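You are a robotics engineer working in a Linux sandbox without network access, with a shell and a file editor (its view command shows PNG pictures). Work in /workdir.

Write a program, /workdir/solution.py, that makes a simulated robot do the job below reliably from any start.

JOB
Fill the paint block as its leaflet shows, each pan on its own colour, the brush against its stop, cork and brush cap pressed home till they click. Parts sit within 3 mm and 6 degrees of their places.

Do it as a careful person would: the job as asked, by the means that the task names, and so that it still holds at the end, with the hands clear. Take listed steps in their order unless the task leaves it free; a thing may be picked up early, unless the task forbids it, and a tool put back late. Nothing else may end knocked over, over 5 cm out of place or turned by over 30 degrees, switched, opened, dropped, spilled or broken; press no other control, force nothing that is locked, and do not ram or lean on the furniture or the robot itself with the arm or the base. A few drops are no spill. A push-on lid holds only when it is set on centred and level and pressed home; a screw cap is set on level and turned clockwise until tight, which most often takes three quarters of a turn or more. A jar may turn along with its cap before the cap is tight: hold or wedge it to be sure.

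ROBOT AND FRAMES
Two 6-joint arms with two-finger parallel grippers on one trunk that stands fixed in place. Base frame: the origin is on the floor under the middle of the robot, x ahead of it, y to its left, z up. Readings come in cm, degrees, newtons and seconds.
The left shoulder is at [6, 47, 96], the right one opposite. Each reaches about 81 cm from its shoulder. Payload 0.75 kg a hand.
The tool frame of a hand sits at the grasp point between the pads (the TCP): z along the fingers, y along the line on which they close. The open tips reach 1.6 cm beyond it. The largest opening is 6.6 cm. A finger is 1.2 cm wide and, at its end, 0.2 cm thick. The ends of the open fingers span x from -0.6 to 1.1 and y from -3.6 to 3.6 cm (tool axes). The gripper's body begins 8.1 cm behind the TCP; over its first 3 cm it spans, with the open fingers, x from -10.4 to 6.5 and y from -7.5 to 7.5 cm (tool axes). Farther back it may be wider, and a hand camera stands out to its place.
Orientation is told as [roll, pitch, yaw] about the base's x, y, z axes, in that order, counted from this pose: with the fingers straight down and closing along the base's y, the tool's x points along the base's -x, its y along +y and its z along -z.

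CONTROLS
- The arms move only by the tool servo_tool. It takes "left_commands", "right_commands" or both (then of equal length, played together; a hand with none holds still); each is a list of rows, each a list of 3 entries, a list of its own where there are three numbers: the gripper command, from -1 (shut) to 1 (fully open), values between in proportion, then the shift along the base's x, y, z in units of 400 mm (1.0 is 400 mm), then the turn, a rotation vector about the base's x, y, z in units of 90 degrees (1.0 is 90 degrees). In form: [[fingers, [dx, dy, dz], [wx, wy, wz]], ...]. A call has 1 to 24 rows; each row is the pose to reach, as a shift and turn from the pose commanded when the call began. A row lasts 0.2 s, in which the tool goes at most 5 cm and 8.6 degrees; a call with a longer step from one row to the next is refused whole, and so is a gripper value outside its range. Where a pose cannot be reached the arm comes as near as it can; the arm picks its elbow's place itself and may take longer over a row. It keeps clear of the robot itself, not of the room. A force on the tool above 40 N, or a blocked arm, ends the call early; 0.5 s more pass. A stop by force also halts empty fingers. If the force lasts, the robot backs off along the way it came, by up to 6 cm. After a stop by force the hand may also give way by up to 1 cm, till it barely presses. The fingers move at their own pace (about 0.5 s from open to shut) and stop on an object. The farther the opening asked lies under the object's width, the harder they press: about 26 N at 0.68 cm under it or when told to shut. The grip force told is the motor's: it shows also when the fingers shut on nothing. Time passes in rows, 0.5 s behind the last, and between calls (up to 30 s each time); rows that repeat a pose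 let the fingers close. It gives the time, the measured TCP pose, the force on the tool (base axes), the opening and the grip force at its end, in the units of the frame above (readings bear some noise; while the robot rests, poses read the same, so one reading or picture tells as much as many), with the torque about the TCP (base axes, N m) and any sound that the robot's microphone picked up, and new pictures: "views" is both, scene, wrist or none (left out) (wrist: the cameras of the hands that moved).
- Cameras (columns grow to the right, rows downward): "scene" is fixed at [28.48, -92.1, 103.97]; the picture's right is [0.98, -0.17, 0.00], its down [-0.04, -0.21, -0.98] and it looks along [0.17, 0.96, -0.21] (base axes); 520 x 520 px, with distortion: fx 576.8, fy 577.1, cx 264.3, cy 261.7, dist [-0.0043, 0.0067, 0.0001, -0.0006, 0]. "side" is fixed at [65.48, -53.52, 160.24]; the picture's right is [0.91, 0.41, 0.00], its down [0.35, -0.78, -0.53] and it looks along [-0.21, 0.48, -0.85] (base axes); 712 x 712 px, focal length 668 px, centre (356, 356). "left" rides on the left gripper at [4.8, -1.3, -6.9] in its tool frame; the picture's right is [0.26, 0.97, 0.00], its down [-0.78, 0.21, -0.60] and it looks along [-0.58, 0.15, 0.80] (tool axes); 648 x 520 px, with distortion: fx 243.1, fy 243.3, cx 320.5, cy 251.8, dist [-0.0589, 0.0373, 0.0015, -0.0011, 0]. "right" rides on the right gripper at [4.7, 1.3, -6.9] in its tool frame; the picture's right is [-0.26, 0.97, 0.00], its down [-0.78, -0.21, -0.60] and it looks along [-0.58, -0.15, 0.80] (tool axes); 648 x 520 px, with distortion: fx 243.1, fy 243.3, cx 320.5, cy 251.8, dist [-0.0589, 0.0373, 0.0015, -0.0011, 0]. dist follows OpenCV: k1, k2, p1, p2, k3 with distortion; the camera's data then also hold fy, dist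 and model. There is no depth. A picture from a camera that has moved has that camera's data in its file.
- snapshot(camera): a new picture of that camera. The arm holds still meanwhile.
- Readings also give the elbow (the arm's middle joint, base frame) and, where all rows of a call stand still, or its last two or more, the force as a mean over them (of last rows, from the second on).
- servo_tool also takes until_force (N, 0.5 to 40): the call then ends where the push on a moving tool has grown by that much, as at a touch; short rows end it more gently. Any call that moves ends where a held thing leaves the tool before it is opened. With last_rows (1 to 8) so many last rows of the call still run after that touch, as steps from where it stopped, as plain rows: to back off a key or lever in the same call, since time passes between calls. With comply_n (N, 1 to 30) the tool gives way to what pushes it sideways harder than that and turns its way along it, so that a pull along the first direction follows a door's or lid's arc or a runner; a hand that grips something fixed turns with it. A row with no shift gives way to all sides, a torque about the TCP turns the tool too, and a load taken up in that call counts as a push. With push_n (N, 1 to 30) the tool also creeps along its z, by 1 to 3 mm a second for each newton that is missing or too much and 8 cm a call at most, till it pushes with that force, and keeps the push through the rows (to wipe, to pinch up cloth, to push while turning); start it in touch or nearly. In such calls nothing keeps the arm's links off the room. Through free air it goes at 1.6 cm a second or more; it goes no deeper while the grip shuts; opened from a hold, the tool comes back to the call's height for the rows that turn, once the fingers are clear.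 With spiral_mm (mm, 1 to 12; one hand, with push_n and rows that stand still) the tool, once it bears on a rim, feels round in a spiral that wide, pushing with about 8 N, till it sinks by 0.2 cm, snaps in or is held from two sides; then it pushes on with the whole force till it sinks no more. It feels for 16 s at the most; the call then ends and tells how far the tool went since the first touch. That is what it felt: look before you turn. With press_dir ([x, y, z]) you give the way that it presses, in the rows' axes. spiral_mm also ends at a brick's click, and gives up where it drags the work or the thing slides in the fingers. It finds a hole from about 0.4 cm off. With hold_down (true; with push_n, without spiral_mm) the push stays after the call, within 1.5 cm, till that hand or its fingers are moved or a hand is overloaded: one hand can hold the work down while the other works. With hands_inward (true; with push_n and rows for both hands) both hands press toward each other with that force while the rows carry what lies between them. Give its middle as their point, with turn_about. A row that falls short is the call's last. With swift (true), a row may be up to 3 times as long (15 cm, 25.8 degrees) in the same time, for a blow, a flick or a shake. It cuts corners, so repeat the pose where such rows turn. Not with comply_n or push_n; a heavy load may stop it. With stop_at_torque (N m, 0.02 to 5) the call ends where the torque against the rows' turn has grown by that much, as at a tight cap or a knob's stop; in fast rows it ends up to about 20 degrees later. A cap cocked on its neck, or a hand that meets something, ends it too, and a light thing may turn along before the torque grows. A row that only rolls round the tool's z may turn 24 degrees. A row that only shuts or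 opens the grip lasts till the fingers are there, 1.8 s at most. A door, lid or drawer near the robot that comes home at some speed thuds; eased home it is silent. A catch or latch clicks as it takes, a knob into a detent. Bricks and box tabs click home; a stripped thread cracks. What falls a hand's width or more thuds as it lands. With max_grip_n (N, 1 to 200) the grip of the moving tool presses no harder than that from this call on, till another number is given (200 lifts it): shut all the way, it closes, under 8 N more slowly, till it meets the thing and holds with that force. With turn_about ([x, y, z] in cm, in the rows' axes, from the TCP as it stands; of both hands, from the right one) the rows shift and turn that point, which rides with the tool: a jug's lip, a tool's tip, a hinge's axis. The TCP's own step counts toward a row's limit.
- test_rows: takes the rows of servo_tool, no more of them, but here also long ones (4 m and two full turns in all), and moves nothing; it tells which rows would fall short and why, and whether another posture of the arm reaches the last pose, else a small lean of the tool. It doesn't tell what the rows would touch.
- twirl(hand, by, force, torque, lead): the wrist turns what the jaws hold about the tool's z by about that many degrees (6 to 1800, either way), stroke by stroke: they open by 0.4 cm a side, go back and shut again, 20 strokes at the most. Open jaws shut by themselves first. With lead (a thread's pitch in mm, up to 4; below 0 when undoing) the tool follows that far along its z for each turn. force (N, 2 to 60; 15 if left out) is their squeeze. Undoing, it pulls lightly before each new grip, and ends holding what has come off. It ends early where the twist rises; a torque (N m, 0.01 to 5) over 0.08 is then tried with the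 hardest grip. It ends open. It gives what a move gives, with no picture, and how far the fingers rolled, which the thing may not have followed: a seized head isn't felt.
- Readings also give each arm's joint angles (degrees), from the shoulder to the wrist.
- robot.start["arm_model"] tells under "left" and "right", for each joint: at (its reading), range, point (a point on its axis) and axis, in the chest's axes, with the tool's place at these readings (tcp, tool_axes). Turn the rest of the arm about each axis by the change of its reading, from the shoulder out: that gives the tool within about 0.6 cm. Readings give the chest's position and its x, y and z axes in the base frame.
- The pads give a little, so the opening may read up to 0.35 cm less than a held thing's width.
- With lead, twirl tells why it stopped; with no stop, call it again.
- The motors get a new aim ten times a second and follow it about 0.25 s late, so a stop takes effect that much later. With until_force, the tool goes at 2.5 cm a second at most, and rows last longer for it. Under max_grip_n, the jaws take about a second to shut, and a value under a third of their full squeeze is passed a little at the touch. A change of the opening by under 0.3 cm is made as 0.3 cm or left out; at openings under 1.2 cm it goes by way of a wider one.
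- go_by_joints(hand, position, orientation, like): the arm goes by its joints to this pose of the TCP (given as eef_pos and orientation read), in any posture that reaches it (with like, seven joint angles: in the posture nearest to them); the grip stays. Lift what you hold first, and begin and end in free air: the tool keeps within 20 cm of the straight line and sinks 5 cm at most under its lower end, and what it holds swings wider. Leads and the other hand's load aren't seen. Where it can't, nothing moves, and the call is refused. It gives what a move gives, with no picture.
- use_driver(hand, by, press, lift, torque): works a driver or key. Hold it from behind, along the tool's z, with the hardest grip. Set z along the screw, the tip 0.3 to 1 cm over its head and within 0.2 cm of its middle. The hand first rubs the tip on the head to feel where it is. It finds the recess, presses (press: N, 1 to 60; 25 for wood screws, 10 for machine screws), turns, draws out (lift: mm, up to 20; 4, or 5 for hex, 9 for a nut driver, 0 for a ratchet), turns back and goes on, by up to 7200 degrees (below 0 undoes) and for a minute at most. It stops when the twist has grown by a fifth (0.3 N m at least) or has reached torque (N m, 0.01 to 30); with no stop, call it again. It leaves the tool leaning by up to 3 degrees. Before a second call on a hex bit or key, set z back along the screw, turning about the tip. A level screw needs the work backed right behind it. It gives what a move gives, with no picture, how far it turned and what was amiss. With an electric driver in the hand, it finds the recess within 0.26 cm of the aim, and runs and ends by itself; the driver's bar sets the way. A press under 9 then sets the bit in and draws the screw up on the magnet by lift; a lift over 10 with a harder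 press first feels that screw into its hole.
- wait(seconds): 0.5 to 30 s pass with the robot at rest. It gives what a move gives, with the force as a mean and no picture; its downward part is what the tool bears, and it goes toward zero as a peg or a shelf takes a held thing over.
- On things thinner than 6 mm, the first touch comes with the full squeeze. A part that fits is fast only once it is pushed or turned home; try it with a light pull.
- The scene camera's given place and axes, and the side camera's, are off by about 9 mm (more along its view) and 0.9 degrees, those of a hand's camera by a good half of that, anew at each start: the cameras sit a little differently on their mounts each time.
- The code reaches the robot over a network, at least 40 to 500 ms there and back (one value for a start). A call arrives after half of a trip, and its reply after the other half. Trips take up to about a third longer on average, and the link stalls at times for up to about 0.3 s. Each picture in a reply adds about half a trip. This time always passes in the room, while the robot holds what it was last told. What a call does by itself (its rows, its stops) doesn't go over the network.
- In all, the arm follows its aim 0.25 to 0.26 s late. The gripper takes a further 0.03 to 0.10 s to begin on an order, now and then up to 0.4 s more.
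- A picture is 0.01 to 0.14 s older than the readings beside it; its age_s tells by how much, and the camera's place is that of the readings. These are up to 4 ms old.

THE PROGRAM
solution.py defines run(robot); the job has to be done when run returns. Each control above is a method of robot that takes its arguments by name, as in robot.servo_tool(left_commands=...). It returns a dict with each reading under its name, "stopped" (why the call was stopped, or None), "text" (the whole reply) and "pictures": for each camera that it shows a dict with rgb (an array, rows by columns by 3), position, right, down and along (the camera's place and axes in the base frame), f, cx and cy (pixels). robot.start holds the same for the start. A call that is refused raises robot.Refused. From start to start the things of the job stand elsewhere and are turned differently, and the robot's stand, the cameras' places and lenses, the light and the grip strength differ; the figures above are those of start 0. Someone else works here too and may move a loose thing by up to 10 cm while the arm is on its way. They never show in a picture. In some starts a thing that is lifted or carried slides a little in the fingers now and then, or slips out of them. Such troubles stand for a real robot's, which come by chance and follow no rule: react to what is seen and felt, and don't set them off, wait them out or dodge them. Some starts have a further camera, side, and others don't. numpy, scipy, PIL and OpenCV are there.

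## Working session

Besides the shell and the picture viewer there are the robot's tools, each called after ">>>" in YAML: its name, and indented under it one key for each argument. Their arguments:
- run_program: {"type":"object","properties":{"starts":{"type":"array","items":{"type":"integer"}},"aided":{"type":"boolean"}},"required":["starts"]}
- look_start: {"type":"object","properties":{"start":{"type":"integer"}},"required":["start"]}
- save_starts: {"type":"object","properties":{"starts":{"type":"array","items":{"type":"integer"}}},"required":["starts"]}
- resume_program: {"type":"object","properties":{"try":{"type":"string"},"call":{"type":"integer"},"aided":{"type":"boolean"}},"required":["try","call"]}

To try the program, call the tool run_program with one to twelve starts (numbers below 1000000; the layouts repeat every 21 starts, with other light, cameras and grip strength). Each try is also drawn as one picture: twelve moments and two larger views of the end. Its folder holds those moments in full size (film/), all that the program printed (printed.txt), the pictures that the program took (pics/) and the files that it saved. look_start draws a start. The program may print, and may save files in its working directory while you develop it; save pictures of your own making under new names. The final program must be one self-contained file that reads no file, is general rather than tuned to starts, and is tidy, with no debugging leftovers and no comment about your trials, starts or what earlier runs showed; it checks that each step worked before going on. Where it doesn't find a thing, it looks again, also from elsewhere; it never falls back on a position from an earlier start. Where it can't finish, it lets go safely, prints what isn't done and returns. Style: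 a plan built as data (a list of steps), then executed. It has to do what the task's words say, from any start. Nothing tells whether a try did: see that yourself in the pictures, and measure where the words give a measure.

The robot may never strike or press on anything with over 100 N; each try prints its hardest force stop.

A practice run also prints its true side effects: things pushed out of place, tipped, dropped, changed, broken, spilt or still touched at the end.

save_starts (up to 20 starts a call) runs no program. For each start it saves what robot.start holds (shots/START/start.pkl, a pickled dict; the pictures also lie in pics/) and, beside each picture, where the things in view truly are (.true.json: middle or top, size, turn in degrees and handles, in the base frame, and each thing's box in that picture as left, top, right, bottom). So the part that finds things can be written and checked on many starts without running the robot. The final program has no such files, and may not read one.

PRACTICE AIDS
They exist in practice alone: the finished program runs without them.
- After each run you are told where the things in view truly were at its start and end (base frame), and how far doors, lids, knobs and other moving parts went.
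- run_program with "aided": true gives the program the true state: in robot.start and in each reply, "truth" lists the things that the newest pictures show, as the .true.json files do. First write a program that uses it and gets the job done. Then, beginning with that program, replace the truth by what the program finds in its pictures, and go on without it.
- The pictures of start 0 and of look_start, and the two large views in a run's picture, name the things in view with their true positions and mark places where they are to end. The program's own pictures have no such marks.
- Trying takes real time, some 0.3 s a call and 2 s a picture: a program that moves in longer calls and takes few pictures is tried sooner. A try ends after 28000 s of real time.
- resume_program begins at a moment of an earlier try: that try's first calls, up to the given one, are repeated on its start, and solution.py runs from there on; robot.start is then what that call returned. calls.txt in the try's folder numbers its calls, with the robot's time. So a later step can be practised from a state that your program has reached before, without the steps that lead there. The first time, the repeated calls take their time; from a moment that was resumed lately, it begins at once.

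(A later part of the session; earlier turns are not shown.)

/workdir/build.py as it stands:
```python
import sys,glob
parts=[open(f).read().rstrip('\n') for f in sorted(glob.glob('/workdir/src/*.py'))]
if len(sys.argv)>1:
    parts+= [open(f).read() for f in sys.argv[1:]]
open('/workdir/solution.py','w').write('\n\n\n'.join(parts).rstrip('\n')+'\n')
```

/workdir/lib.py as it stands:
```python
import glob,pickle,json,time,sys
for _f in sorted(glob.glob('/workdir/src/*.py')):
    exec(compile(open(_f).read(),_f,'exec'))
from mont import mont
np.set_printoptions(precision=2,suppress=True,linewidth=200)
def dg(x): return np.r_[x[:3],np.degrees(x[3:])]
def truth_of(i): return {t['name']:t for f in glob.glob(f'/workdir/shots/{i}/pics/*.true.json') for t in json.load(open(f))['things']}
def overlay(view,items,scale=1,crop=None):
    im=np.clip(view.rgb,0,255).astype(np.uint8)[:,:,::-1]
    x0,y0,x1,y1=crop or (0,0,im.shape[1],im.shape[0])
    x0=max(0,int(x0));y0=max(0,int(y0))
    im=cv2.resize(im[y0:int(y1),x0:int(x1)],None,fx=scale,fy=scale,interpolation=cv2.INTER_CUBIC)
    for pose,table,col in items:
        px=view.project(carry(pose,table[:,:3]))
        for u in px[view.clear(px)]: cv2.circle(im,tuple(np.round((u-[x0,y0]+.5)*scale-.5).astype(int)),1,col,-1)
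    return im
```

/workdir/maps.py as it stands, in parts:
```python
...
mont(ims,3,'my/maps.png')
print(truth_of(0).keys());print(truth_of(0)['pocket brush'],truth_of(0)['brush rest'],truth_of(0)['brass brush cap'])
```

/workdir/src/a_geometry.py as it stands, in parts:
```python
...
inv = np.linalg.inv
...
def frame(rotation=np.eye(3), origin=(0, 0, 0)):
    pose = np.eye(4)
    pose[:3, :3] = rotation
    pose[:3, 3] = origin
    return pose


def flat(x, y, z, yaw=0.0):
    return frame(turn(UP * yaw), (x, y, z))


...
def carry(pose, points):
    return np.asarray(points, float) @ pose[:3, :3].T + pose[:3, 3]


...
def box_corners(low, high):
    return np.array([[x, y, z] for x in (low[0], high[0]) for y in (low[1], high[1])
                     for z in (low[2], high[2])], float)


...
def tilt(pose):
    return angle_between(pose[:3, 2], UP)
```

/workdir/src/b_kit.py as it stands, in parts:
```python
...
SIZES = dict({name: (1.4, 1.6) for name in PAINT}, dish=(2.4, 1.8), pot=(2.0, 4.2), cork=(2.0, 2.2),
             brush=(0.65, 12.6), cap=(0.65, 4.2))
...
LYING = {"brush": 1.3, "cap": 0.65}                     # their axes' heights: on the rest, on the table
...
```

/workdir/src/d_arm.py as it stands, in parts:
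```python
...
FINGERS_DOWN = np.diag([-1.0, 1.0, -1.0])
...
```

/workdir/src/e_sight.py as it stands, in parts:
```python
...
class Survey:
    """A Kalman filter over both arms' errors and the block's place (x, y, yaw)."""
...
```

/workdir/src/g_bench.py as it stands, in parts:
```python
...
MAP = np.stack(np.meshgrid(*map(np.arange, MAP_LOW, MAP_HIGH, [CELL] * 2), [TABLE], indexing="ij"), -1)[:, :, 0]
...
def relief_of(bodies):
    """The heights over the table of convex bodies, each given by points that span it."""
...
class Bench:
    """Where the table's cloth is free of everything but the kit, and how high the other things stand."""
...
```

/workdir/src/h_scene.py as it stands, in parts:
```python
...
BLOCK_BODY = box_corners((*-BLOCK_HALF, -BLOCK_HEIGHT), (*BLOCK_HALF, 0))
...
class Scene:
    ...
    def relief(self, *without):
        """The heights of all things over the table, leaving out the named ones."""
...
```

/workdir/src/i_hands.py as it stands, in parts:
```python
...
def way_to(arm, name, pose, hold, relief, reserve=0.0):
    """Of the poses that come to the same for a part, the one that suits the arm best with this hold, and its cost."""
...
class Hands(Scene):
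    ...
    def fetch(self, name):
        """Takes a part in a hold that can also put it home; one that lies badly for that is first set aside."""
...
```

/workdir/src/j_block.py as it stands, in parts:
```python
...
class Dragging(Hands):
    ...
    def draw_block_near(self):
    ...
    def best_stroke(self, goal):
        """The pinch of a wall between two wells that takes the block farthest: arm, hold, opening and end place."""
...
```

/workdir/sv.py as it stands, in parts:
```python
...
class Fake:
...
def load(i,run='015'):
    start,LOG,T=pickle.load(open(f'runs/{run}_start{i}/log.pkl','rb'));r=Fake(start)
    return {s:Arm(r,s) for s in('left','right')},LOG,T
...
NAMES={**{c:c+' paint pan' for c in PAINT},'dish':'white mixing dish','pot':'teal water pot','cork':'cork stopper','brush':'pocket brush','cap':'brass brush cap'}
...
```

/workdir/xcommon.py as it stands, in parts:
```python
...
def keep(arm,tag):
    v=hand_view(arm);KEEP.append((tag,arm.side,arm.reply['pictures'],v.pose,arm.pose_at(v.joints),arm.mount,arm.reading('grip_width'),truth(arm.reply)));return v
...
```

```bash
    return np.hypot(np.maximum(abs(offsets.real) - BLOCK_HALF[0], 0), np.maximum(abs(offsets.imag) - BLOCK_HALF[1], 0))


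def extent(step):
    """How far a step of the block's place moves its edge."""
    return norm(step[..., :2], axis=-1) + 12 * abs(step[..., 2])


def routes_from(place, front):
    """Routes of two straight legs to places where the brush's bed faces the robot: start, corner and end."""
    yaw = np.clip(wrap(place[2] + np.pi / 2), -0.17, 0.17) - np.pi / 2
    yaw = place[2] + wrap(yaw - place[2])
    ends = np.array([(*place[:2], yaw)] + [(x, y, yaw) for x in front + np.arange(9.5, 22, 1.5) for y in range(-16, 9, 2)])
    shares = np.array([(a, b, c) for a in (0, 0.5, 1) for b in (0, 0.5, 1) for c in (0, 0.5, 1)])
    corners = place + shares * (ends[:, None] - place)
    return np.stack(np.broadcast_arrays(place, corners, ends[:, None]), 2)


def course(routes):
    return np.concatenate([np.linspace(routes[..., k, :], routes[..., k + 1, :], 8, axis=-2) for k in (0, 1)], -2)


class Dragging(Hands):
    """The far wells are at the edge of the arms' reach, so the block is drawn nearer before it is filled."""

    def efforts(self, ends):
        """For each place of the block: the work with each round part if it is left or set aside, and the rest."""
        def lean(arm, point):
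            return arm.lean_for(np.array([carry(block_at(end), point) for end in ends]))

        left, aside = {}, {}
        for name in set(GRIP_HEIGHTS) & set(self.loose):
            leans = np.array([lean(arm, HOMES[name][:3, 3]) for arm in self.arms])
            strain = 0.04 * np.maximum(leans - 10, 0) + 0.5 * np.maximum(leans - 20, 0)
            far = np.array([[arm.lean_for(self.loose[name][:3, 3]) > STEEPEST - 3] for arm in self.arms])
            left[name], aside[name] = (strain + far).min(0), strain.min(0) + 1
        rest = sum(0.5 * np.maximum(lean(arm, point) - most, 0) for arm, point, most in (
            (self.right, HOMES["brush"][:3, 3], 12), (self.right, (3, BED, 0), 0), (self.left, STEADY, 28)))
        return left, aside, rest

    def best_route(self):
        """The route that makes the least work in all, and the parts that stand in its way."""
        place = self.survey.place
        routes = routes_from(place, self.bench.front)
        places = course(routes)
        fixed = (self.relief("block", *(set(SIZES) - {"brush"})) > 0).astype(np.uint8)
        border = MAP[fixed > cv2.erode(fixed, disc(CELL))][::4]
        border = border[norm(border[:, :2] - (place[:2] + (self.bench.front + 12, 0)) / 2, axis=1) < 30]
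        room = np.array([beyond_block(each, border).min(-1) for each in places])
        left, aside, rest = self.efforts(routes[:, 0, 2])
        legs = extent(np.diff(routes, axis=2))
        costs = (rest[:, None] + (0.02 * legs + 0.5 * (legs > 1.0)).sum(-1)
                 + 10 * np.maximum(np.minimum(room[..., 0], 1.5) - 0.2 - room.min(-1), 0)
                 + 2 * np.maximum(self.bench.front + 9 - places[..., 0].min(-1), 0))
        blocked = {}
        for name in set(self.loose) - {"brush"}:
            radius = 2.2 if name == "cap" else SIZES[name][0]
            clear = beyond_block(places, self.loose[name][None, :2, 3])[..., 0] - radius
            blocked[name] = clear.min(-1) < np.minimum(clear[..., 0] - 0.2, 0.9)
            costs += np.where(blocked[name], *(each.get(name, np.full(len(rest), usual))[:, None]
                                               for each, usual in ((aside, 2), (left, 0))))
        best = np.unravel_index(costs.argmin(), costs.shape)
        return routes[best], [name for name in blocked if blocked[name][best]]

    def draw_block_near(self):
        self.find_lost()
        for _ in range(30):
            route, in_way = self.best_route()
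            legs = extent(np.diff(route, axis=0))
            if legs.sum() < 1.5:
                return
            if in_way:
                swept_over = relief_of([carry(block_at(place), BLOCK_BODY) for place in course(route)])
                name = max(in_way, key=lambda name: abs(self.loose[name][1, 3]) - self.loose[name][0, 3])
                self.set_aside(name, block_at(route[2]), grown(swept_over, 0.5) > 0)
            else:
                self.drag(route[1] if legs[0] > 1.0 else route[2])
            self.find_lost()
        raise Trouble("the block doesn't come near")

    def best_stroke(self, goal):
        """The pinch of a wall between two wells that takes the block farthest: arm, hold, opening and end place."""
        places = np.linspace(self.survey.place, goal, 9)
        blocks, relief, strokes = np.array([block_at(place) for place in places]), self.relief("block"), []
        for a, b, names in WALLS:
            for lean in range(-10, 41, 10) if not names & self.seated else ():
                hold = tool_at(np.r_[(a + b) / 2, -0.3], heading(b - a) - np.pi / 2, np.radians(lean))
                tools = blocks @ hold
                crowded = crowding(shifted(tools, UP * 0.3), relief, norm(b - a))
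                for arm in self.arms:
                    good = (arm.spare(tools) > 0.6) & (crowded < 10)
                    last = np.argmin(np.r_[good, False]) - 1
                    if last > 0:
                        cost = 0.05 * abs(lean) + 0.1 * norm(a + b) + 0.5 * arm.parked - 0.3 * norm(b - a) - 2 * last
                        strokes.append((cost, arm, hold, norm(b - a) - 0.1, tools[:last + 1], places[last]))
        for _, arm, hold, opening, tools, end in sorted(strokes, key=lambda stroke: stroke[0]):
            joints = [arm.joints_for(tool) for tool in tools]
            if all(each is not None for each in joints) and abs(np.diff(joints, axis=0)).max() < 0.5:
                return arm, hold, opening, end
        raise Trouble("the block can't be pinched")

    def drag(self, goal):
        """One stroke toward a place."""
        arm, hold, arm.width, end = self.best_stroke(goal)
        before = self.survey.place
        self.travel(arm, shifted(self.block @ hold, UP * 4), look=True)
        if not self.look(arm).shows_block:
            self.find_block(arm)
            return
        if self.lost or extent(self.survey.place - before) > 2:
            return
        arm.move(shifted(self.block @ hold, UP * 0.8), 0.8)
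        arm.move(self.block @ hold, 0.3)
        wall = arm.width + 0.1 - 2.9
        if abs(arm.grip(0) - wall) > 0.4:
            raise Trouble("the block's wall is not between the fingers")
        hold = inv(self.block) @ arm.pose
        count = int(extent(end - self.survey.place) / 0.7) + 2
        try:
            arm.follow(arm.through([block_at(place) @ hold for place in np.linspace(self.survey.place, end, count)]), 2)
        finally:
            self.survey.place = place_of(arm.pose @ inv(hold))
            self.survey.loosen(2.0)
        arm.grip(wall + 2)
        arm.lift(5, look=True)
        if not self.track_block(hand_view(arm), slack=2.0):
            self.find_block(arm)
E
cat > src/k_job.py <<'E'
# ---------------------------------------------------------------- the steps of the job

def way_in(name):
    """A round part's way home in three moves, each a list of (ahead, up, tipped in degrees) from its home.

    It comes tipped, so that its low edge dips into the well and is led to the middle by the well's far wall.
    """
    if name == "cork":
        return [(-0.1, 1.36, 5)], [(-0.1 + 0.02 * k, 1.36 - 0.2 * k, 5) for k in range(1, 6)], [(0, -0.04, 0)]
    low = 0.1 * SIZES[name][0]
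    slide = zip(np.interp(range(9), [0, 3, 8], [-0.3, -0.28, 0.12]), np.interp(range(9), [0, 3, 8], [0.9 + low, 0.65, 0.25]))
    return [(-0.3, 1.0 + low, 6)], [(x, z, 6) for x, z in slide], [(-0.1 if name == "pot" else 0, 0.05, 0)]


def offset(ahead, up, tipped=0, aside=0):
    return frame(turn(LEFT * np.radians(tipped)), (ahead, aside, up))


class Job(Dragging):
    def bring(self, arm, over):
        """Carries the held part to a pose near its home and looks at both. Gives its home in the block's frame."""
        name = arm.part
        for _ in range(3):
            home, relief, reserve = self.berth(name)
            pose = way_to(arm, name, home, inv(arm.held), relief, reserve - 0.8)[1]
            if pose is None:
                raise Trouble(f"the {name} can't be put home as it is held")
            seat = inv(self.block) @ pose
            self.travel(arm, pose @ over @ inv(arm.held), look=True)
            view = self.look(arm)
            self.feel(view)
            if not view.shows_block:
                self.find_block(arm)
            elif norm(gap(arm.pose @ arm.held, self.block @ seat @ over)[:3]) < 1.0:
                return seat
        raise Trouble(f"the {name} doesn't come over its place")

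    def guide(self, arm, seat, moves, step=0.3):
        """Leads the held part through poses near its home, one call for each list of them."""
        for move in moves:
            tools = [self.block @ seat @ offset(*point) @ inv(arm.held) for point in move]
            arm.follow(arm.line(tools[0], step) if len(tools) == 1 else arm.through(tools))

    def insert(self, name):
        """Fetches a round part and lets go of it in its place."""
        arm = self.fetch(name)
        moves = way_in(name)
        self.guide(arm, self.bring(arm, offset(0, moves[0][0][1] + 0.9, moves[0][0][2])), moves)
        self.let_go(arm)
        self.loose[name] = self.home(name)
        return arm

    def inspect(self, arm, name):
        """How a round part sits, from the picture just taken: its pose relative to its home."""
        view = self.look(arm)
        if not view.shows_block:
            view = self.view_from(arm, middle(name, self.home(name)), 7)
            if not self.look(arm).shows_block:
                self.find_block(arm)
                view = self.view_from(arm, middle(name, self.home(name)), 7)
            settle(view)
            read_colours(view)
        fit = fit_seated(view, name, self.home(name))
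        if fit.merit < 0.3:
            self.lose(name)
            raise Trouble(f"the {name} is not in its place")
        self.loose[name] = fit.world
        return inv(self.home(name)) @ fit.world

    def touch(self, arm, point, alone=True, lean=10):
        """Brings the shut fingertips down to a point."""
        ways = [(pitch, side) for pitch in range(lean, 42, 4) for side in range(-60, 61, 20)]
        tools = np.array([tool_at(point, arm.bearing(point) + np.radians(side), np.radians(pitch)) for pitch, side in ways])
        best = cheapest(arm, shifted(tools, UP * 0.8), abs(np.array(ways)) @ (1, 0.3), self.relief(), 0, 0.5)[1]
        if best is None:
            raise Trouble(f"the {arm.side} fingertips can't get there")
        arm.width = 0
        self.travel(arm, shifted(tools[best], UP * 1.5), alone)
        arm.move(shifted(tools[best], UP * 0.7), 0.4)
        arm.move(tools[best], 0.25)

    def seat(self, name):
        """A pan, the dish or the pot goes into its well; if it sticks aslant, its high side is pushed down."""
        radius, height = SIZES[name]
        arm = self.insert(name)
        for pushes_left in (2, 1, 0):
            miss = self.inspect(arm, name)
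            if is_home(miss):
                self.seated.add(name)
                del self.loose[name]
                return
            if not pushes_left or tilt(miss) < 0.04:
                raise Trouble(f"the {name} doesn't sit in its well")
            pose = self.loose[name]
            high = -unit(pose[:3, 2] * (1, 1, 0))
            self.touch(arm, carry(pose, UP * height) + high * (radius / 2 if name in PAINT else radius - 0.15))
            arm.move(shifted(arm.pose, -0.6 * UP - 0.4 * high), 0.2)
            arm.lift(1.5)
            arm.width = open_for(name)
            arm.lift(1.5, look=True)

    def cork(self):
        """The cork is set on the pot and pressed till it clicks."""
        for arm in self.arms:
            arm.clicked = False
        arm = self.insert("cork")
        self.inspect(arm, "cork")
        for _ in range(2):
            pose = self.loose["cork"]
            self.touch(arm, carry(pose, UP * (SIZES["cork"][1] - 0.1)) - pose[:3, 2] * (1, 1, 0) * 5)
            for force in (6, 11, 16, 22, 28):
                press({arm: -UP * force})
                if arm.clicked:
                    break
            press({arm: np.zeros(3)})
            arm.lift(1.5)
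            arm.width = open_for("cork")
            arm.lift(2.0, look=True)
            if is_home(self.inspect(arm, "cork")) and arm.clicked:
                self.seated.add("cork")
                del self.loose["cork"]
                return
        raise Trouble("the cork doesn't click home")

    def brush_miss(self, arm):
        """The brush's pose relative to its home, from the picture just taken."""
        view = self.look(arm)
        fit = fit_part(view, "brush", self.home("brush"), [0.6, 0.3, 0.2], [0.01, 2, 2], [1.2, 0.4, 0])
        if not view.shows_block or fit.share < 0.6:
            raise Trouble("the brush is not in its bed")
        return inv(self.home("brush")) @ fit.world

    def lay_brush(self):
        """The brush is laid between its pegs and slid against its stop."""
        arm = self.fetch("brush")
        seat = self.bring(arm, offset(0.6, 1.8))
        self.guide(arm, seat, [[(0.6, 0.8)], [(0.6, -0.1)], [(-0.3, -0.1)]])
        self.let_go(arm)
        miss = self.brush_miss(arm)
        self.loose["brush"] = self.home("brush") @ miss
        if abs(miss[:3, 3]).max() > 0.35 or angle_between(miss[:3, 0], AHEAD) > 0.06:
            raise Trouble("the brush doesn't lie against its stop")
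        self.brush_tip = carry(miss, (6.3, 0, 0))[1]
        self.seated.add("brush")
        del self.loose["brush"]

    def find_mouth(self):
        """Looks at an end of the cap from the front; the mouth is the dark one."""
        self.find_lost()
        arm, pose = self.right, self.loose["cap"]
        ways = [(end, side, lean) for end in (0, 180) for side in (-30, -15, 0, 15, 30) for lean in (25, 35)]
        tools = np.array([tool_at(pose[:3, 3], heading(pose[:3, 0]) + np.radians(end + side), np.radians(lean))
                          @ frame(origin=(1.0, 0, -4.5)) for end, side, lean in ways])
        best = cheapest(arm, tools, abs(np.array(ways) - (0, 0, 35)) @ (0, 1, 1), self.relief() + 1, OPEN)[1]
        if best is None:
            raise Trouble("the cap's ends can't be seen")
        arm.width = OPEN
        self.travel(arm, tools[best], look=True)
        view = self.look(arm)
        self.sight(view, "cap")
        if "cap" not in self.loose or norm(gap(pose, self.loose["cap"])[:3]) > 1.5:
            raise Trouble("the cap has moved")
        pose = self.loose["cap"]
        if (view.pose[:3, 3] - pose[:3, 3]) @ pose[:3, 0] > 0:
            pose = pose @ flat(0, 0, 0, np.pi)
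        self.loose["cap"] = pose if shows_mouth(view, pose) else pose @ flat(0, 0, 0, np.pi)

    def cap_brush(self):
        """The cap is slid over the brush's tip and pressed till it clicks, while the left hand holds the block."""
        self.find_mouth()
        arm = self.fetch("cap")
        seat, y = self.bring(arm, offset(4.6, 1.5)), self.brush_tip
        self.touch(self.left, carry(self.block, STEADY), alone=False, lean=22)
        press({self.left: -UP * 15})
        arm.clicked = False
        self.guide(arm, seat, [[(4.6, 0.05, 0, y)], [(3.05, 0.05, 0, y)], [(2.9, 0.55, 0, y)], [(1.8, 0.55, 0, y)],
                               [(1.6, 0)], [(0.6, 0)]], 0.25)
        inward = -self.block[:3, 0]
        for force in (3, 6, 8, 10, 12):
            if not arm.clicked:
                press({arm: inward * force - UP, self.left: -UP * 15 - inward * force})
        press({arm: np.zeros(3), self.left: -UP * 15})
        self.let_go(arm)
        press({self.left: np.zeros(3)})
        self.left.lift(4)
        if not arm.clicked:
            raise Trouble("the cap doesn't click home")
        self.seated.add("cap")
        del self.loose["cap"]

    def withdraw(self):
        for arm in self.arms:
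            self.park(arm)
E
cat > src/l_run.py <<'E'
# ---------------------------------------------------------------- the plan

PLAN = [("look over the table", Job.look_over),
        ("draw the block near", Job.draw_block_near),
        *[(f"seat the {name} pan", Job.seat, name) for name in PAINT],
        ("seat the dish", Job.seat, "dish"),
        ("seat the pot", Job.seat, "pot"),
        ("cork the pot", Job.cork),
        ("lay the brush against its stop", Job.lay_brush),
        ("cap the brush", Job.cap_brush)]
ATTEMPTS = 4


def attempt(robot, title, action, *arguments):
    """Runs an action and tells whether it went through."""
    try:
        action(*arguments)
        return True
    except (Trouble, robot.Refused) as trouble:
        print(f"{title}: {trouble}")
        return False


def run(robot):
    job, steps = Job(robot), list(PLAN)
    while steps:
        title, action, *arguments = steps[0]
        for _ in range(ATTEMPTS):
            if attempt(robot, title, action, job, *arguments):
                steps.pop(0)
                break
            attempt(robot, "make safe", job.recover)
        else:
            break
    attempt(robot, "withdraw", job.withdraw)
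    print("not done: " + "; ".join(step[0] for step in steps) if steps else "the paint block is filled")
E
python - <<'E'
p='/workdir/src/f_finding.py';s=open(p).read()
s=s.replace('''def shows(view''','''def fit_seated(view, name, pose):
    """A part fitted as it sits on the block, perhaps aslant, with a merit from 0 to 1."""
    if name in RODS:
        fit = fit_part(view, name, pose, [0.6, 0.4, 0.3], [0.01, 3, 4], [1.2, 0.8, 0])
    else:
        fit = fit_part(view, name, pose, [0.3] * 3, [10, 10, 0.01], [0.8] * 3,
                       outline=lambda eye: round_outline(name, eye, sunk=True))
    fit.merit = fit.share * colour_merit(view, name, fit.world)
    return fit


def is_home(miss):
    return norm(miss[:2, 3]) < 0.3 and abs(miss[2, 3]) < 0.25 and tilt(miss) < np.radians(4)


def shows_mouth(view, pose):
    """Whether the end of the cap at its -x, which faces the camera, is dark inside."""
    face = colour_at(view, carry(pose, 0.25 * ring(8)[:, [2, 0, 1]] - 2.1 * AHEAD))
    side = colour_at(view, carry(pose, strip(-1.5, 1.5)))
    if face is None or side is None:
        raise Trouble("the cap's end is hidden")
    return face.sum() < 0.5 * side.sum()


def shows(view''')
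open(p,'w').write(s)
p='/workdir/src/a_geometry.py';s=open(p).read()
s=s.replace('''def shifted(pose, shift):
    return frame(pose[:3, :3], pose[:3, 3] + shift)
''','''def shifted(poses, shift):
    return frame(origin=shift) @ poses
''')
open(p,'w').write(s)
E
cat > dev_log.py <<'E'
# development wrapper: logs and saves data
import pickle,time,sys
np.set_printoptions(precision=2,suppress=True,linewidth=200)
def dg(x): return np.r_[x[:3],np.degrees(x[3:])]
LOGF=open('dev.txt','w');KEEP=[];NC=[0]
def log(*a): print(f'[{NC[0]}]',*a,file=LOGF,flush=True)
def _wrap(owner,name,after):
    f=getattr(owner,name) if not isinstance(owner,dict) else owner[name]
    def g(*a,**k):
        r=f(*a,**k);after(r,*a,**k);return r
    if isinstance(owner,dict):owner[name]=g
    else:setattr(owner,name,g)
G=globals()
def _note(r,arm,reply,aim):
    if getattr(_note,'last',None) is not reply:NC[0]+=1
    _note.last=reply
    ls=[l for l in reply['text'].split('\n') if not l.startswith(('t:','left_','right_','chest','right joints','left joints','truth')) and l.strip()]
    if ls or reply['stopped']:log('   note',ls,reply['stopped'])
_wrap(Arm,'note',_note)
def _keep(tag,view,**kw):
    KEEP.append(dict(tag=tag,n=NC[0],pic=dict(rgb=view.rgb.astype(np.uint8),f=view.focal[0],fy=view.focal[1],cx=view.centre[0],cy=view.centre[1],dist=view.dist,right=view.pose[:3,0],down=view.pose[:3,1],along=view.pose[:3,2],position=view.pose[:3,3]),hidden=np.packbits(view.hidden),cloth=getattr(view,'cloth',None),tool=view.tool,**kw))
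_wrap(G,'fit_seated',lambda r,v,n,p:(log('   seated?',n,f'{r.share:.2f} {r.merit:.2f}',dg(gap(p,r.world))),_keep('seated',v,name=n,pose=p,fit=r.world)))
_wrap(G,'fit_block',lambda r,v,b,*a,**k:log('   block',v.arm.side,f'{r.share:.2f}',r.sought,dg(gap(b,v.pose@r.pose))) if a else None)
def _mouth(r,view,pose):
    face=colour_at(view,carry(pose,0.25*ring(8)[:,[2,0,1]]-2.1*AHEAD));side=colour_at(view,carry(pose,strip(-1.5,1.5)))
    log('   mouth',r,face,side,pose[:3,3],np.degrees(heading(pose[:3,0])));_keep('mouth',view,pose=pose,result=r)
_wrap(G,'shows_mouth',_mouth)
_fp=fit_part
def fit_part(view,name,pose,*a,**k):
    r=_fp(view,name,pose,*a,**k);c=sys._getframe(1).f_code.co_name
    if c in('feel','brush_miss'):
        d=gap(pose,r.world);log('  ',c,name,f'{r.share:.2f}',dg(np.r_[pose[:3,:3].T@d[:3],pose[:3,:3].T@d[3:]]))
        if r.share<.7 or name in RODS:_keep(c,view,name=name,pose=pose,fit=r.world)
    return r
_fl=fit_lying
def fit_lying(view,name,pose,sweep):
    r=_fl(view,name,pose,sweep)
    if sys._getframe(1).f_code.co_name=='sight':
        log('   sight',name,f'{r.share:.2f} {r.merit:.2f}',r.world[:3,3],dg(gap(pose,r.world)))
        if r.merit<.45:_keep('sight',view,name=name,pose=pose,fit=r.world)
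    return r
_pk=Hands.pick
def _pick(s,arm,name,pose,hold):
    log('pick',name,arm.side,'at',pose[:3,3],'lean',round(np.degrees(tilt(hold@frame(FINGERS_DOWN)))),'swerve',round(np.degrees(wrap(heading(pose[:3,0])-arm.bearing(pose[:3,3])))))
    r=_pk(s,arm,name,pose,hold);log('   picked',r,arm.reading('grip_width'),dg(gap(inv(hold),arm.held)) if r else '');return r
Hands.pick=_pick
_wrap(Hands,'put_down',lambda r,s,arm,spot:log('   put at',spot[:3,3]))
_wrap(Scene,'lose',lambda r,s,n:log('   LOST',n))
_wrap(Scene,'recognise',lambda r,s,v:(log('   recognise; still lost',list(s.lost)),[_keep('search',x,lost=list(s.lost)) for x in v]))
_wrap(Scene,'find_block',lambda r,s,a:log('   FOUND BLOCK',s.survey.place))
_wrap(Dragging,'best_route',lambda r,s:log('route',(r[0]*[1,1,57.3]).round(1).tolist(),r[1]))
_wrap(Dragging,'best_stroke',lambda r,s,g:log('stroke',r[0].side,r[1][:3,3],'lean',round(np.degrees(tilt(r[1]@frame(FINGERS_DOWN)))),r[2].round(1),r[3]*[1,1,57.3]))
_gd=Job.guide
def _guide(s,arm,seat,moves,*a):
    out=[]
    for m in moves:
        _gd(s,arm,seat,[m],*a);out.append(f"{(inv(s.block@seat)@arm.pose@arm.held)[:3,3]} F{np.round(arm.reading('contact_force')).astype(int)}")
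    log('   guide swerve',round(np.degrees(wrap(heading((s.block@seat)[:3,0])-arm.bearing((s.block@seat)[:3,3])))),' | '.join(out))
Job.guide=_guide
_wrap(G,'press',lambda r,f:log('   press',[(a.side,v.round(0),carry(a.pose,TIP),a.reading('contact_force')) for a,v in f.items()]))
_at=attempt
def attempt(robot,title,action,*a):
    log('==',title,'t',round(time.process_time()))
    def act(*a):
        if a:attempt.job=a[0]
        try:action(*a)
        except Exception as e:
            import traceback;log('TROUBLE',e,[f.name for f in traceback.extract_tb(e.__traceback__)]);raise
    r=_at(robot,title,act,*a)
    if title.startswith('look over') and r:
        j=a[0];log('block',j.survey.place*[1,1,57.3],'front',j.bench.front,{n:p[:2,3].round(1).tolist() for n,p in j.loose.items()},list(j.lost))
        pickle.dump((j.survey.place,j.loose,j.bench.__dict__,[x.errors for x in j.arms],robot.start),open('state.pkl','wb'))
    return r
_run=run
def run(robot):
    try:_run(robot)
    finally:
        j=attempt.job;log('end block',j.survey.place*[1,1,57.3] if j.survey else None);pickle.dump(KEEP,open('keep.pkl','wb'))
E
python build.py && python -c "import solution" && wc -l solution.py
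```

```text
1871 solution.py
```

```bash
cd /workdir && cat > t11.py <<'E'
from sv import *
import sys
start=pickle.load(open('runs/015_start7/log.pkl','rb'))[0]
class Sim(Job):
    def pick(s,arm,name,pose,hold):
        arm.part,arm.held=name,inv(hold);s.out.append(f"{name[:3]}{arm.side[0].upper()}{round(np.degrees(tilt(hold@frame(FINGERS_DOWN))))}");del s.loose[name]
        for a in s.arms:a.parked=a is not arm
        return True
    def put_down(s,arm,spot):
        assert way_to(arm,arm.part,spot,inv(arm.held),s.relief(),-.3)[1] is not None
        s.loose[arm.part]=spot;arm.part=None;s.out[-1]+=f">({spot[0,3]:.0f},{spot[1,3]:.0f})"
    def drag(s,goal):
        arm,hold,o,end=s.best_stroke(goal);s.survey.place=end;s.out.append(f"DRAG{arm.side[0].upper()}{round(np.degrees(tilt(hold@frame(FINGERS_DOWN))))}({end[0]:.0f},{end[1]:.0f},{np.degrees(end[2]):.0f})")
for i in map(int,sys.argv[1:]):
    T=truth_of(i)
    if i+21<40:T={**truth_of(i+21),**T}
    j=Sim(Fake(start));j.out=[];b=T['paint block'];j.survey=Survey(j.arms,[*b['centre'][:2],np.radians(b['yaw'])])
    for n,f in NAMES.items():
        if f in T:t=T[f];j.loose[n]=flat(*t['centre'][:2],74+LYING.get(n,0),np.radians(t.get('yaw',0)-(90 if n=='brush' else 0)))
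    if 'brush' in j.loose and j.loose['brush'][1,0]>0:j.loose['brush']=j.loose['brush']@flat(0,0,0,np.pi)
    B=Bench.__new__(Bench);j.bench=B;B.front=35.5;l=T.get('paint set leaflet');x0=l['centre'][0]-9.65 if l else carry(j.block,BLOCK_BODY)[:,0].max()+2.5;y0=l['centre'][1] if l else b['centre'][1]
    X,Y=MAP[...,0],MAP[...,1];B.leaflet=(np.maximum(X-x0,0)*2.3*(abs(Y-y0)<21)).astype(np.float32);r=T['brush rest']
    rest=relief_of([carry(flat(*r['centre'],np.radians(r['yaw'])),box_corners([-4,-2.6,0],[4,2.6,1]))])>0
    B.cloth=(X>35.5)&(Y>-54)&(Y<max(p[1,3] for p in j.loose.values())+4)&(B.leaflet==0)&~rest;B.clutter=~B.cloth&(X>37);t0=time.time();p0=j.survey.place*[1,1,57.3]
    try:
        j.draw_block_near();j.out.append('|')
        for n in SIZES:
            if n in j.loose:a=j.fetch(n);a.part=None;j.seated.add(n)
    except Trouble as e:j.out.append(f'TROUBLE {e}')
    print(i,p0.round(),' '.join(j.out),f'{time.time()-t0:.0f}s',flush=True)
E
(python t11.py 0 1 2 3 4 5 6 7 8 9 10 > my/a.txt 2>&1 &  python t11.py 11 12 13 14 15 16 17 18 19 20 > my/b.txt 2>&1; wait); cat my/a.txt my/b.txt
```

```text
0 [ 55.  -7. -98.] broL9>(48,20) redR9>(46,-24) greL12>(58,22) DRAGR30(55,-3,-98) DRAGL30(45,2,-98) | redR24 oraL18 yelL12 bluL15 purL9 pinL21 blaL9 broL9 greL9 disR9 potR12 corR12 bruR15 capR0 2s
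1 [ 57.   0. -91.] greL9>(40,19) DRAGL30(45,2,-91) | redL24 oraL15 yelL9 bluL15 purL9 pinL12 blaL9 broL15 greL9 disR21 potR18 corR15 bruR15 capR0 1s
2 [ 55.   3. -97.] broL9>(46,19) potR12>(40,-23) DRAGL20(45,4,-97) | redL21 oraL15 yelL18 bluL12 purL9 pinL21 blaL9 broL9 greL9 disR9 potR15 corR15 bruR15 capR0 2s
3 [ 59.   1. -89.] greL9>(52,19) potR15>(49,-14) DRAGR40(45,4,-89) | redL21 oraL21 yelL12 bluL12 purL9 pinL12 blaL9 broL9 greL9 disR9 potR18 corR18 bruR15 capR0 2s
4 [ 58.   4. -87.] redL9>(42,18) disR9>(40,-14) DRAGL30(45,4,-87) | redL21 oraL12 yelL12 bluL12 purL9 pinL18 blaL9 broL9 greL9 disR9 potR21 corR21 bruR15 capR0 2s
5 [ 60.  -2. -89.] potR9>(42,-18) broL9>(43,12) redR9>(48,-17) DRAGL30(45,-2,-89) | redR18 oraL33 yelL15 bluL24 purL15 pinL18 blaL18 broL9 greL9 disR9 potR9 corR27 bruR15 capR0 2s
6 [ 58.  -7. -92.] disR9>(60,-22) greL9>(42,20) DRAGR20(45,-2,-92) DRAGL10(45,2,-92) | redL24 oraL15 yelL9 bluL18 purL9 pinL24 blaL9 broL9 greL9 disR9 potR15 corR15 bruR15 capR0 2s
7 [ 59.  -8. -88.] potR9>(48,-24) redL9>(40,20) disR9>(55,-24) greL15>(59,13) DRAGR20(45,-3,-88) DRAGL20(45,2,-88) | redL24 oraL18 yelL9 bluL30 purL9 pinL21 blaL9 broL9 greL15 disR9 potR15 corR15 bruR15 capR0 3s
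8 [ 58. -10. -84.] redL9>(47,21) disR9>(40,-25) greL15>(55,17) pinL42>(52,22) DRAGR40(58,0,-84) DRAGL40(58,2,-84) DRAGL30(45,2,-84) | redL24 oraL18 yelL9 bluL18 purL9 pinL9 blaL9 broL9 greL9 disR9 potR18 corR18 bruR15 capR0 3s
9 [ 55.  -7. -84.] disR9>(52,-23) redL9>(40,10) DRAGR20(45,-4,-84) | redR21 oraL27 yelL15 bluL30 purL18 pinL15 blaL24 broL15 greL9 disR9 potR9 corR9 bruR15 capR5 2s
10 [ 56. -17. -90.] DRAGR0(54,-14,-90) DRAGR0(54,-16,-90) | redR15 oraL27>(44,4) oraR21 yelR27 bluR30 purL9>(44,4) purR15 pinR45>(50,-2) pinR18 blaL9>(46,2) blaR15 broR27 greR9 disR9 potR9 corR9 bruR15 capR10 2s
11 [51. -7. 21.] broL9>(46,15) DRAGR10(45,0,-80) | redL27 oraL15 yelL9 bluL30 purL9 pinL24 blaL15 broL9 greL9 disR9 potR15 corR15 bruR15 capR0 1s
12 [ 57.   0. -90.] redL9>(42,14) disR9>(51,-16) DRAGR30(45,2,-90) | redL24 oraL15 yelL9 bluL15 purL9 pinL9 blaL9 broL12 greL9 disR9 potR15 corR15 bruR15 capR0 2s
13 [ 57.  -9. -85.] potR9>(40,-20) bluL9>(40,13) broL9>(47,15) DRAGR20(45,-2,-85) | redL33 oraL21 yelL12 bluL24 purL15 pinL27 blaL18 broL9 greL9 disR9 potR9 corR45>(68,-35) corR15 bruR15 capR0 3s
14 [ 56.  -4. 177.] redL9>(40,20) corR9>(47,-18) greL9>(50,18) DRAGL40(45,4,260) | redL21 oraL15 yelL9 bluL12 purL9 pinL30 blaL12 broL9 greL9 disR9 potR15 corR15 bruR15 capR0 2s
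15 [ 58.  -9. -95.] purL9>(40,22) disR9>(60,-24) yelL12>(58,13) greL9>(50,21) DRAGR20(45,-3,-95) DRAGL20(45,2,-95) | redL24 oraL18 yelL12 bluL21 purL9 pinL42>(58,11) pinL15 blaL9 broL9 greL9 disR9 potR12 corR12 bruR15 capR0 3s
16 [ 59. -15. -91.] disR9>(52,-30) greR9>(44,-33) redR9>(58,-30) pinL21>(52,14) DRAGR30(59,-4,-91) DRAGR30(45,-4,-91) | redR15 oraL27 yelL18 bluL30 purL18 pinL12 blaL21 broL15 greR18 disR9 potR9 corR9 bruR15 capR0 3s
17 [ 57.   0. -86.] disL9>(51,31) DRAGL30(45,4,-86) | redL21 oraL15 yelL9 bluL12 purL9 pinL9 blaL9 broL9 greL9 disL18 potR21 corR33 bruR15 capR0 2s
18 [ 53.   2. 168.] DRAGL30(46,1,249) DRAGL10(45,4,260) | redL21 oraL15 yelL9 bluL12 purL9 pinL24 blaL9 broL9 greL9 disR9 potR15 corR15 bruR15 capR10 2s
19 [ 51.  -2. -98.] DRAGR20(45,0,-98) | redL30 oraL21 yelL15 bluL21 purL12 pinL9 blaL12 broL9 greL9 disR9 potR9 corR9 bruR15 capR0 1s
20 [ 56.  -7. -90.] redR9>(47,-22) yelL9>(42,14) broL9>(53,14) greL12>(58,14) DRAGR20(45,0,-90) | redR21 oraL18 yelL12 bluL21 purL12 pinL24 blaL12 broL9 greL12 disR9 potR12 corR12 bruR15 capR0 2s
```

```bash
cd /workdir
python build.py dev_log.py
```

```text
(no output)
```

>>> run_program:
  starts: [0,14,10,8]

```text
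start 0: the program ran to its end; ended at 869 s after 277 calls; force stops 0; side effects: none; picture: runs/016_start0/film.png
truly, at the start (base frame, cm): paint block middle [55.0, -7.1, 75.3], turned -98.0 degrees; yellow paint pan middle [53.0, 24.3, 74.8], turned 145.0 degrees; orange paint pan middle [52.5, 17.6, 74.8], turned -84.0 degrees; red paint pan middle [39.5, -6.5, 74.8], turned 55.0 degrees; pink paint pan middle [62.1, 12.1, 74.8], turned -113.0 degrees; purple paint pan middle [40.6, 25.5, 74.8], turned -78.0 degrees; blue paint pan middle [60.5, 17.3, 74.8], turned 82.0 degrees; green paint pan middle [55.3, 8.4, 74.8], turned -90.0 degrees; brown paint pan middle [40.7, 12.9, 74.8], turned -21.0 degrees; black paint pan middle [42.4, 19.0, 74.8], turned -140.0 degrees; teal water pot middle [50.3, -43.4, 76.1], turned 66.0 degrees; white mixing dish middle [58.3, -32.1, 74.9], turned 167.0 degrees; pocket brush middle [40.9, -18.4, 75.2], turned -4.0 degrees; cork stopper middle [39.7, -30.3, 75.1], turned -80.0 degrees; brass brush cap middle [52.0, -22.1, 74.6], turned -27.0 degrees; brush rest middle [41.1, -16.9, 74.6], turned -94.0 degrees
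truly, at the end (base frame, cm): paint block middle [45.9, -1.5, 75.3], turned -100.0 degrees; yellow paint pan middle [52.7, 4.6, 75.7], turned 128.0 degrees; orange paint pan middle [51.9, 0.3, 75.7], turned -97.0 degrees; red paint pan middle [51.1, -4.0, 75.7], turned 48.0 degrees; pink paint pan middle [48.2, 5.4, 75.7], turned -125.0 degrees; purple paint pan middle [47.5, 1.1, 75.7], turned -94.0 degrees; blue paint pan middle [46.8, -3.3, 75.7], turned 60.0 degrees; green paint pan middle [43.9, 6.2, 75.7], turned -100.0 degrees; brown paint pan middle [43.1, 1.8, 75.7], turned -18.0 degrees; black paint pan middle [42.4, -2.5, 75.7], turned -156.0 degrees; teal water pot middle [49.7, -8.8, 77.0], turned 93.0 degrees; white mixing dish middle [43.2, -7.7, 75.8], turned -162.0 degrees; pocket brush middle [39.4, -0.1, 76.3], turned -10.0 degrees; cork stopper middle [49.7, -8.8, 79.3], turned -63.0 degrees; brass brush cap middle [48.2, -17.5, 74.7], turned 124.0 degrees; iris leaf quill middle [28.2, 44.3, 75.2], turned 0.0 degrees
cap the brush: the cap doesn't come over its place
cap the brush: the cap doesn't come over its place
cap the brush: the cap doesn't come over its place
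cap the brush: the cap doesn't come over its place
not done: cap the brush

start 14: the program ran to its end; ended at 830 s after 295 calls; force stops 0; side effects: none; picture: runs/016_start14/film.png
truly, at the start (base frame, cm): paint block middle [55.7, -4.3, 75.3], turned 177.0 degrees; yellow paint pan middle [54.4, 23.8, 74.8], turned 176.0 degrees; orange paint pan middle [66.9, 29.9, 74.8], turned 163.0 degrees; red paint pan middle [42.8, 9.3, 74.8], turned -153.0 degrees; pink paint pan middle [65.9, 13.4, 74.8], turned -66.0 degrees; purple paint pan middle [43.2, 25.3, 74.8], turned -35.0 degrees; blue paint pan middle [57.1, 18.4, 74.8], turned 159.0 degrees; green paint pan middle [48.9, 10.4, 74.8], turned 164.0 degrees; brown paint pan middle [44.7, 17.9, 74.8], turned -77.0 degrees; black paint pan middle [63.0, 21.0, 74.8], turned 44.0 degrees; teal water pot middle [56.2, -36.3, 76.1], turned 64.0 degrees; white mixing dish middle [37.9, -10.8, 74.9], turned 44.0 degrees; pocket brush middle [56.7, -23.0, 75.2], turned -35.0 degrees; cork stopper middle [40.3, -2.7, 75.1], turned -35.0 degrees; brass brush cap middle [40.9, -21.0, 74.6], turned -171.0 degrees; brush rest middle [57.6, -21.8, 74.6], turned -125.0 degrees
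truly, at the end (base frame, cm): paint block middle [46.0, 1.3, 75.3], turned -103.0 degrees; yellow paint pan middle [53.1, 7.0, 75.7], turned 161.0 degrees; orange paint pan middle [52.1, 2.7, 75.7], turned 123.0 degrees; red paint pan middle [51.1, -1.6, 75.7], turned -155.0 degrees; pink paint pan middle [48.8, 8.0, 75.7], turned -79.0 degrees; purple paint pan middle [47.8, 3.7, 75.7], turned -62.0 degrees; blue paint pan middle [46.9, -0.6, 75.7], turned 138.0 degrees; green paint pan middle [44.5, 9.1, 75.7], turned 160.0 degrees; brown paint pan middle [43.5, 4.7, 75.7], turned -100.0 degrees; black paint pan middle [42.6, 0.4, 75.7], turned 15.0 degrees; teal water pot middle [49.4, -6.3, 77.0], turned 83.0 degrees; white mixing dish middle [43.0, -4.7, 75.8], turned 43.0 degrees; pocket brush middle [39.5, 2.8, 76.2], turned -12.0 degrees; cork stopper middle [49.4, -6.3, 79.3], turned -43.0 degrees; brass brush cap middle [40.5, -13.1, 74.7], turned 135.0 degrees; flax quill middle [32.2, 49.4, 75.2], turned 180.0 degrees
cap the brush: the cap doesn't come over its place
cap the brush: the cap doesn't come over its place
cap the brush: the cap doesn't come over its place
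cap the brush: the cap doesn't come over its place
not done: cap the brush

start 10: the program crashed; ended at 385 s after 120 calls; force stops 0; side effects: pan pink is still touched; picture: runs/016_start10/film.png
truly, at the start (base frame, cm): paint block middle [56.2, -17.0, 75.3], turned -90.0 degrees; yellow paint pan middle [49.1, 1.8, 74.8], turned -93.0 degrees; orange paint pan middle [62.2, 8.1, 74.8], turned -170.0 degrees; red paint pan middle [41.8, -16.4, 74.8], turned -170.0 degrees; pink paint pan middle [62.4, -1.4, 74.8], turned -123.0 degrees; purple paint pan middle [47.8, 15.6, 74.8], turned -140.0 degrees; blue paint pan middle [55.2, 1.6, 74.8], turned -166.0 degrees; green paint pan middle [42.7, -6.2, 74.8], turned 37.0 degrees; brown paint pan middle [44.1, 8.9, 74.8], turned -115.0 degrees; black paint pan middle [56.3, 12.9, 74.8], turned -102.0 degrees; teal water pot middle [52.8, -34.1, 76.1], turned 2.0 degrees; white mixing dish middle [54.3, -42.0, 74.9], turned -128.0 degrees; pocket brush middle [42.2, -26.1, 75.2], turned 16.0 degrees; cork stopper middle [62.8, -32.0, 75.1], turned -25.0 degrees; brass brush cap middle [51.9, -52.3, 74.6], turned 158.0 degrees; rake brush paddle middle [37.0, 57.0, 76.4], turned -90.0 degrees
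truly, at the end (base frame, cm): paint block middle [54.5, -17.2, 75.3], turned -93.0 degrees; yellow paint pan middle [60.5, -10.3, 75.7], turned -106.0 degrees; orange paint pan middle [60.3, -14.6, 75.7], turned 163.0 degrees; red paint pan middle [60.1, -19.1, 75.7], turned 177.0 degrees; pink paint pan middle [50.0, -2.6, 76.3], turned -94.0 degrees; purple paint pan middle [55.9, -14.5, 75.7], turned -165.0 degrees; blue paint pan middle [55.7, -18.9, 75.7], turned 179.0 degrees; green paint pan middle [42.7, -6.2, 74.8], turned 37.0 degrees; brown paint pan middle [44.1, 8.9, 74.8], turned -115.0 degrees; black paint pan middle [56.3, 12.9, 74.8], turned -102.0 degrees; teal water pot middle [52.8, -34.1, 76.1], turned 2.0 degrees; white mixing dish middle [54.3, -42.0, 74.9], turned -128.0 degrees; pocket brush middle [42.2, -26.1, 75.2], turned 16.0 degrees; cork stopper middle [62.8, -32.0, 75.1], turned -25.0 degrees; brass brush cap middle [51.9, -52.3, 74.6], turned 158.0 degrees; iris leaf quill middle [28.2, 34.3, 75.2], turned 0.0 degrees
seat the blue pan: the blue can't be put home as it is held
seat the pink pan: the pink sits badly in the fingers
make safe: the pink sits badly in the fingers
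Traceback (most recent call last):
  File "solution.py", line 1949, in run
    try:_run(robot)
        ~~~~^^^^^^^
  File "solution.py", line 1864, in run
    if attempt(robot, title, action, job, *arguments):
       ~~~~~~~^^^^^^^^^^^^^^^^^^^^^^^^^^^^^^^^^^^^^^^
  File "solution.py", line 1942, in attempt
    r=_at(robot,title,act,*a)
  File "solution.py", line 1852, in attempt
    action(*arguments)
    ~~~~~~^^^^^^^^^^^^
  File "solution.py", line 1939, in act
    try:action(*a)
        ~~~~~~^^^^
  File "solution.py", line 1725, in seat
    arm = self.insert(name)
  File "solution.py", line 1686, in insert
    arm = self.fetch(name)
  File "solution.py", line 1375, in fetch
    cost, arm, pose, hold = min((self.grasps(arm, name, (home, relief, reserve + 0.3), STEEPEST)
                            ~~~^^^^^^^^^^^^^^^^^^^^^^^^^^^^^^^^^^^^^^^^^^^^^^^^^^^^^^^^^^^^^^^^^
  File "solution.py", line 1375, in <genexpr>
    cost, arm, pose, hold = min((self.grasps(arm, name, (home, relief, reserve + 0.3), STEEPEST)
                                 ~~~~~~~~~~~^^^^^^^^^^^^^^^^^^^^^^^^^^^^^^^^^^^^^^^^^^^^^^^^^^^^
  File "solution.py", line 1366, in grasps
    here, pose = way_to(arm, name, self.loose[name], hold, relief, 0.2) if there < np.inf else (there, None)
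                                   ~~~~~~~~~~^^^^^^
KeyError: 'pink'

start 8: the program crashed; ended at 765 s after 292 calls; force stops 1, the hardest at 40 N; side effects: brush cap is still touched; picture: runs/016_start8/film.png
truly, at the start (base frame, cm): paint block middle [58.5, -10.2, 75.3], turned -84.0 degrees; yellow paint pan middle [48.1, 16.0, 74.8], turned -96.0 degrees; orange paint pan middle [65.9, 22.9, 74.8], turned 114.0 degrees; red paint pan middle [41.2, 6.1, 74.8], turned -13.0 degrees; pink paint pan middle [64.6, 5.5, 74.8], turned -111.0 degrees; purple paint pan middle [42.5, 24.6, 74.8], turned -145.0 degrees; blue paint pan middle [62.7, 16.0, 74.8], turned -95.0 degrees; green paint pan middle [54.9, 7.1, 74.8], turned 83.0 degrees; brown paint pan middle [40.6, 16.4, 74.8], turned -75.0 degrees; black paint pan middle [57.6, 22.4, 74.8], turned -109.0 degrees; teal water pot middle [57.6, -32.7, 76.1], turned -96.0 degrees; white mixing dish middle [41.5, -1.3, 74.9], turned 10.0 degrees; pocket brush middle [45.1, -16.2, 75.2], turned 6.0 degrees; cork stopper middle [64.8, -39.9, 75.1], turned -114.0 degrees; brass brush cap middle [44.5, -30.6, 74.6], turned 0.0 degrees; brush rest middle [45.0, -14.7, 74.6], turned -84.0 degrees
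truly, at the end (base frame, cm): paint block middle [46.2, 1.8, 75.3], turned -88.0 degrees; yellow paint pan middle [51.6, 9.2, 75.7], turned -101.0 degrees; orange paint pan middle [51.6, 4.8, 75.7], turned 94.0 degrees; red paint pan middle [51.9, 0.4, 75.7], turned 1.0 degrees; pink paint pan middle [47.1, 9.1, 75.7], turned -99.0 degrees; purple paint pan middle [47.2, 4.7, 75.7], turned -160.0 degrees; blue paint pan middle [47.4, 0.2, 75.7], turned -114.0 degrees; green paint pan middle [42.7, 8.9, 75.7], turned 75.0 degrees; brown paint pan middle [42.9, 4.5, 75.7], turned -83.0 degrees; black paint pan middle [43.0, 0.2, 75.7], turned -134.0 degrees; teal water pot middle [51.3, -4.7, 77.0], turned -60.0 degrees; white mixing dish middle [44.8, -4.8, 75.8], turned 24.0 degrees; pocket brush middle [39.6, 1.5, 76.3], turned 3.0 degrees; cork stopper middle [51.3, -4.7, 79.3], turned -81.0 degrees; brass brush cap middle [42.6, -2.5, 91.9], turned -160.0 degrees; iris leaf quill middle [28.2, 44.3, 75.2], turned 0.0 degrees
seat the orange pan: the orange can't be put home as it is held
seat the orange pan: the orange can't be put home as it is held
seat the pot: the pot doesn't come over its place
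seat the pot: the pot doesn't come over its place
cap the brush: the right arm stopped: stopped in row 1 (right hand): the force on the tool passed its limit at 40 N (the readings are from after the stop); the commanded pose is now the measured one
cap the brush: the cap doesn't come over its place
make safe: there is no room to put the cap down
Traceback (most recent call last):
  File "solution.py", line 1949, in run
    try:_run(robot)
        ~~~~^^^^^^^
  File "solution.py", line 1864, in run
    if attempt(robot, title, action, job, *arguments):
       ~~~~~~~^^^^^^^^^^^^^^^^^^^^^^^^^^^^^^^^^^^^^^^
  File "solution.py", line 1942, in attempt
    r=_at(robot,title,act,*a)
  File "solution.py", line 1852, in attempt
    action(*arguments)
    ~~~~~~^^^^^^^^^^^^
  File "solution.py", line 1939, in act
    try:action(*a)
        ~~~~~~^^^^
  File "solution.py", line 1810, in cap_brush
    self.find_mouth()
    ~~~~~~~~~~~~~~~^^
  File "solution.py", line 1790, in find_mouth
    arm, pose = self.right, self.loose["cap"]
                            ~~~~~~~~~~^^^^^^^
KeyError: 'cap'
```

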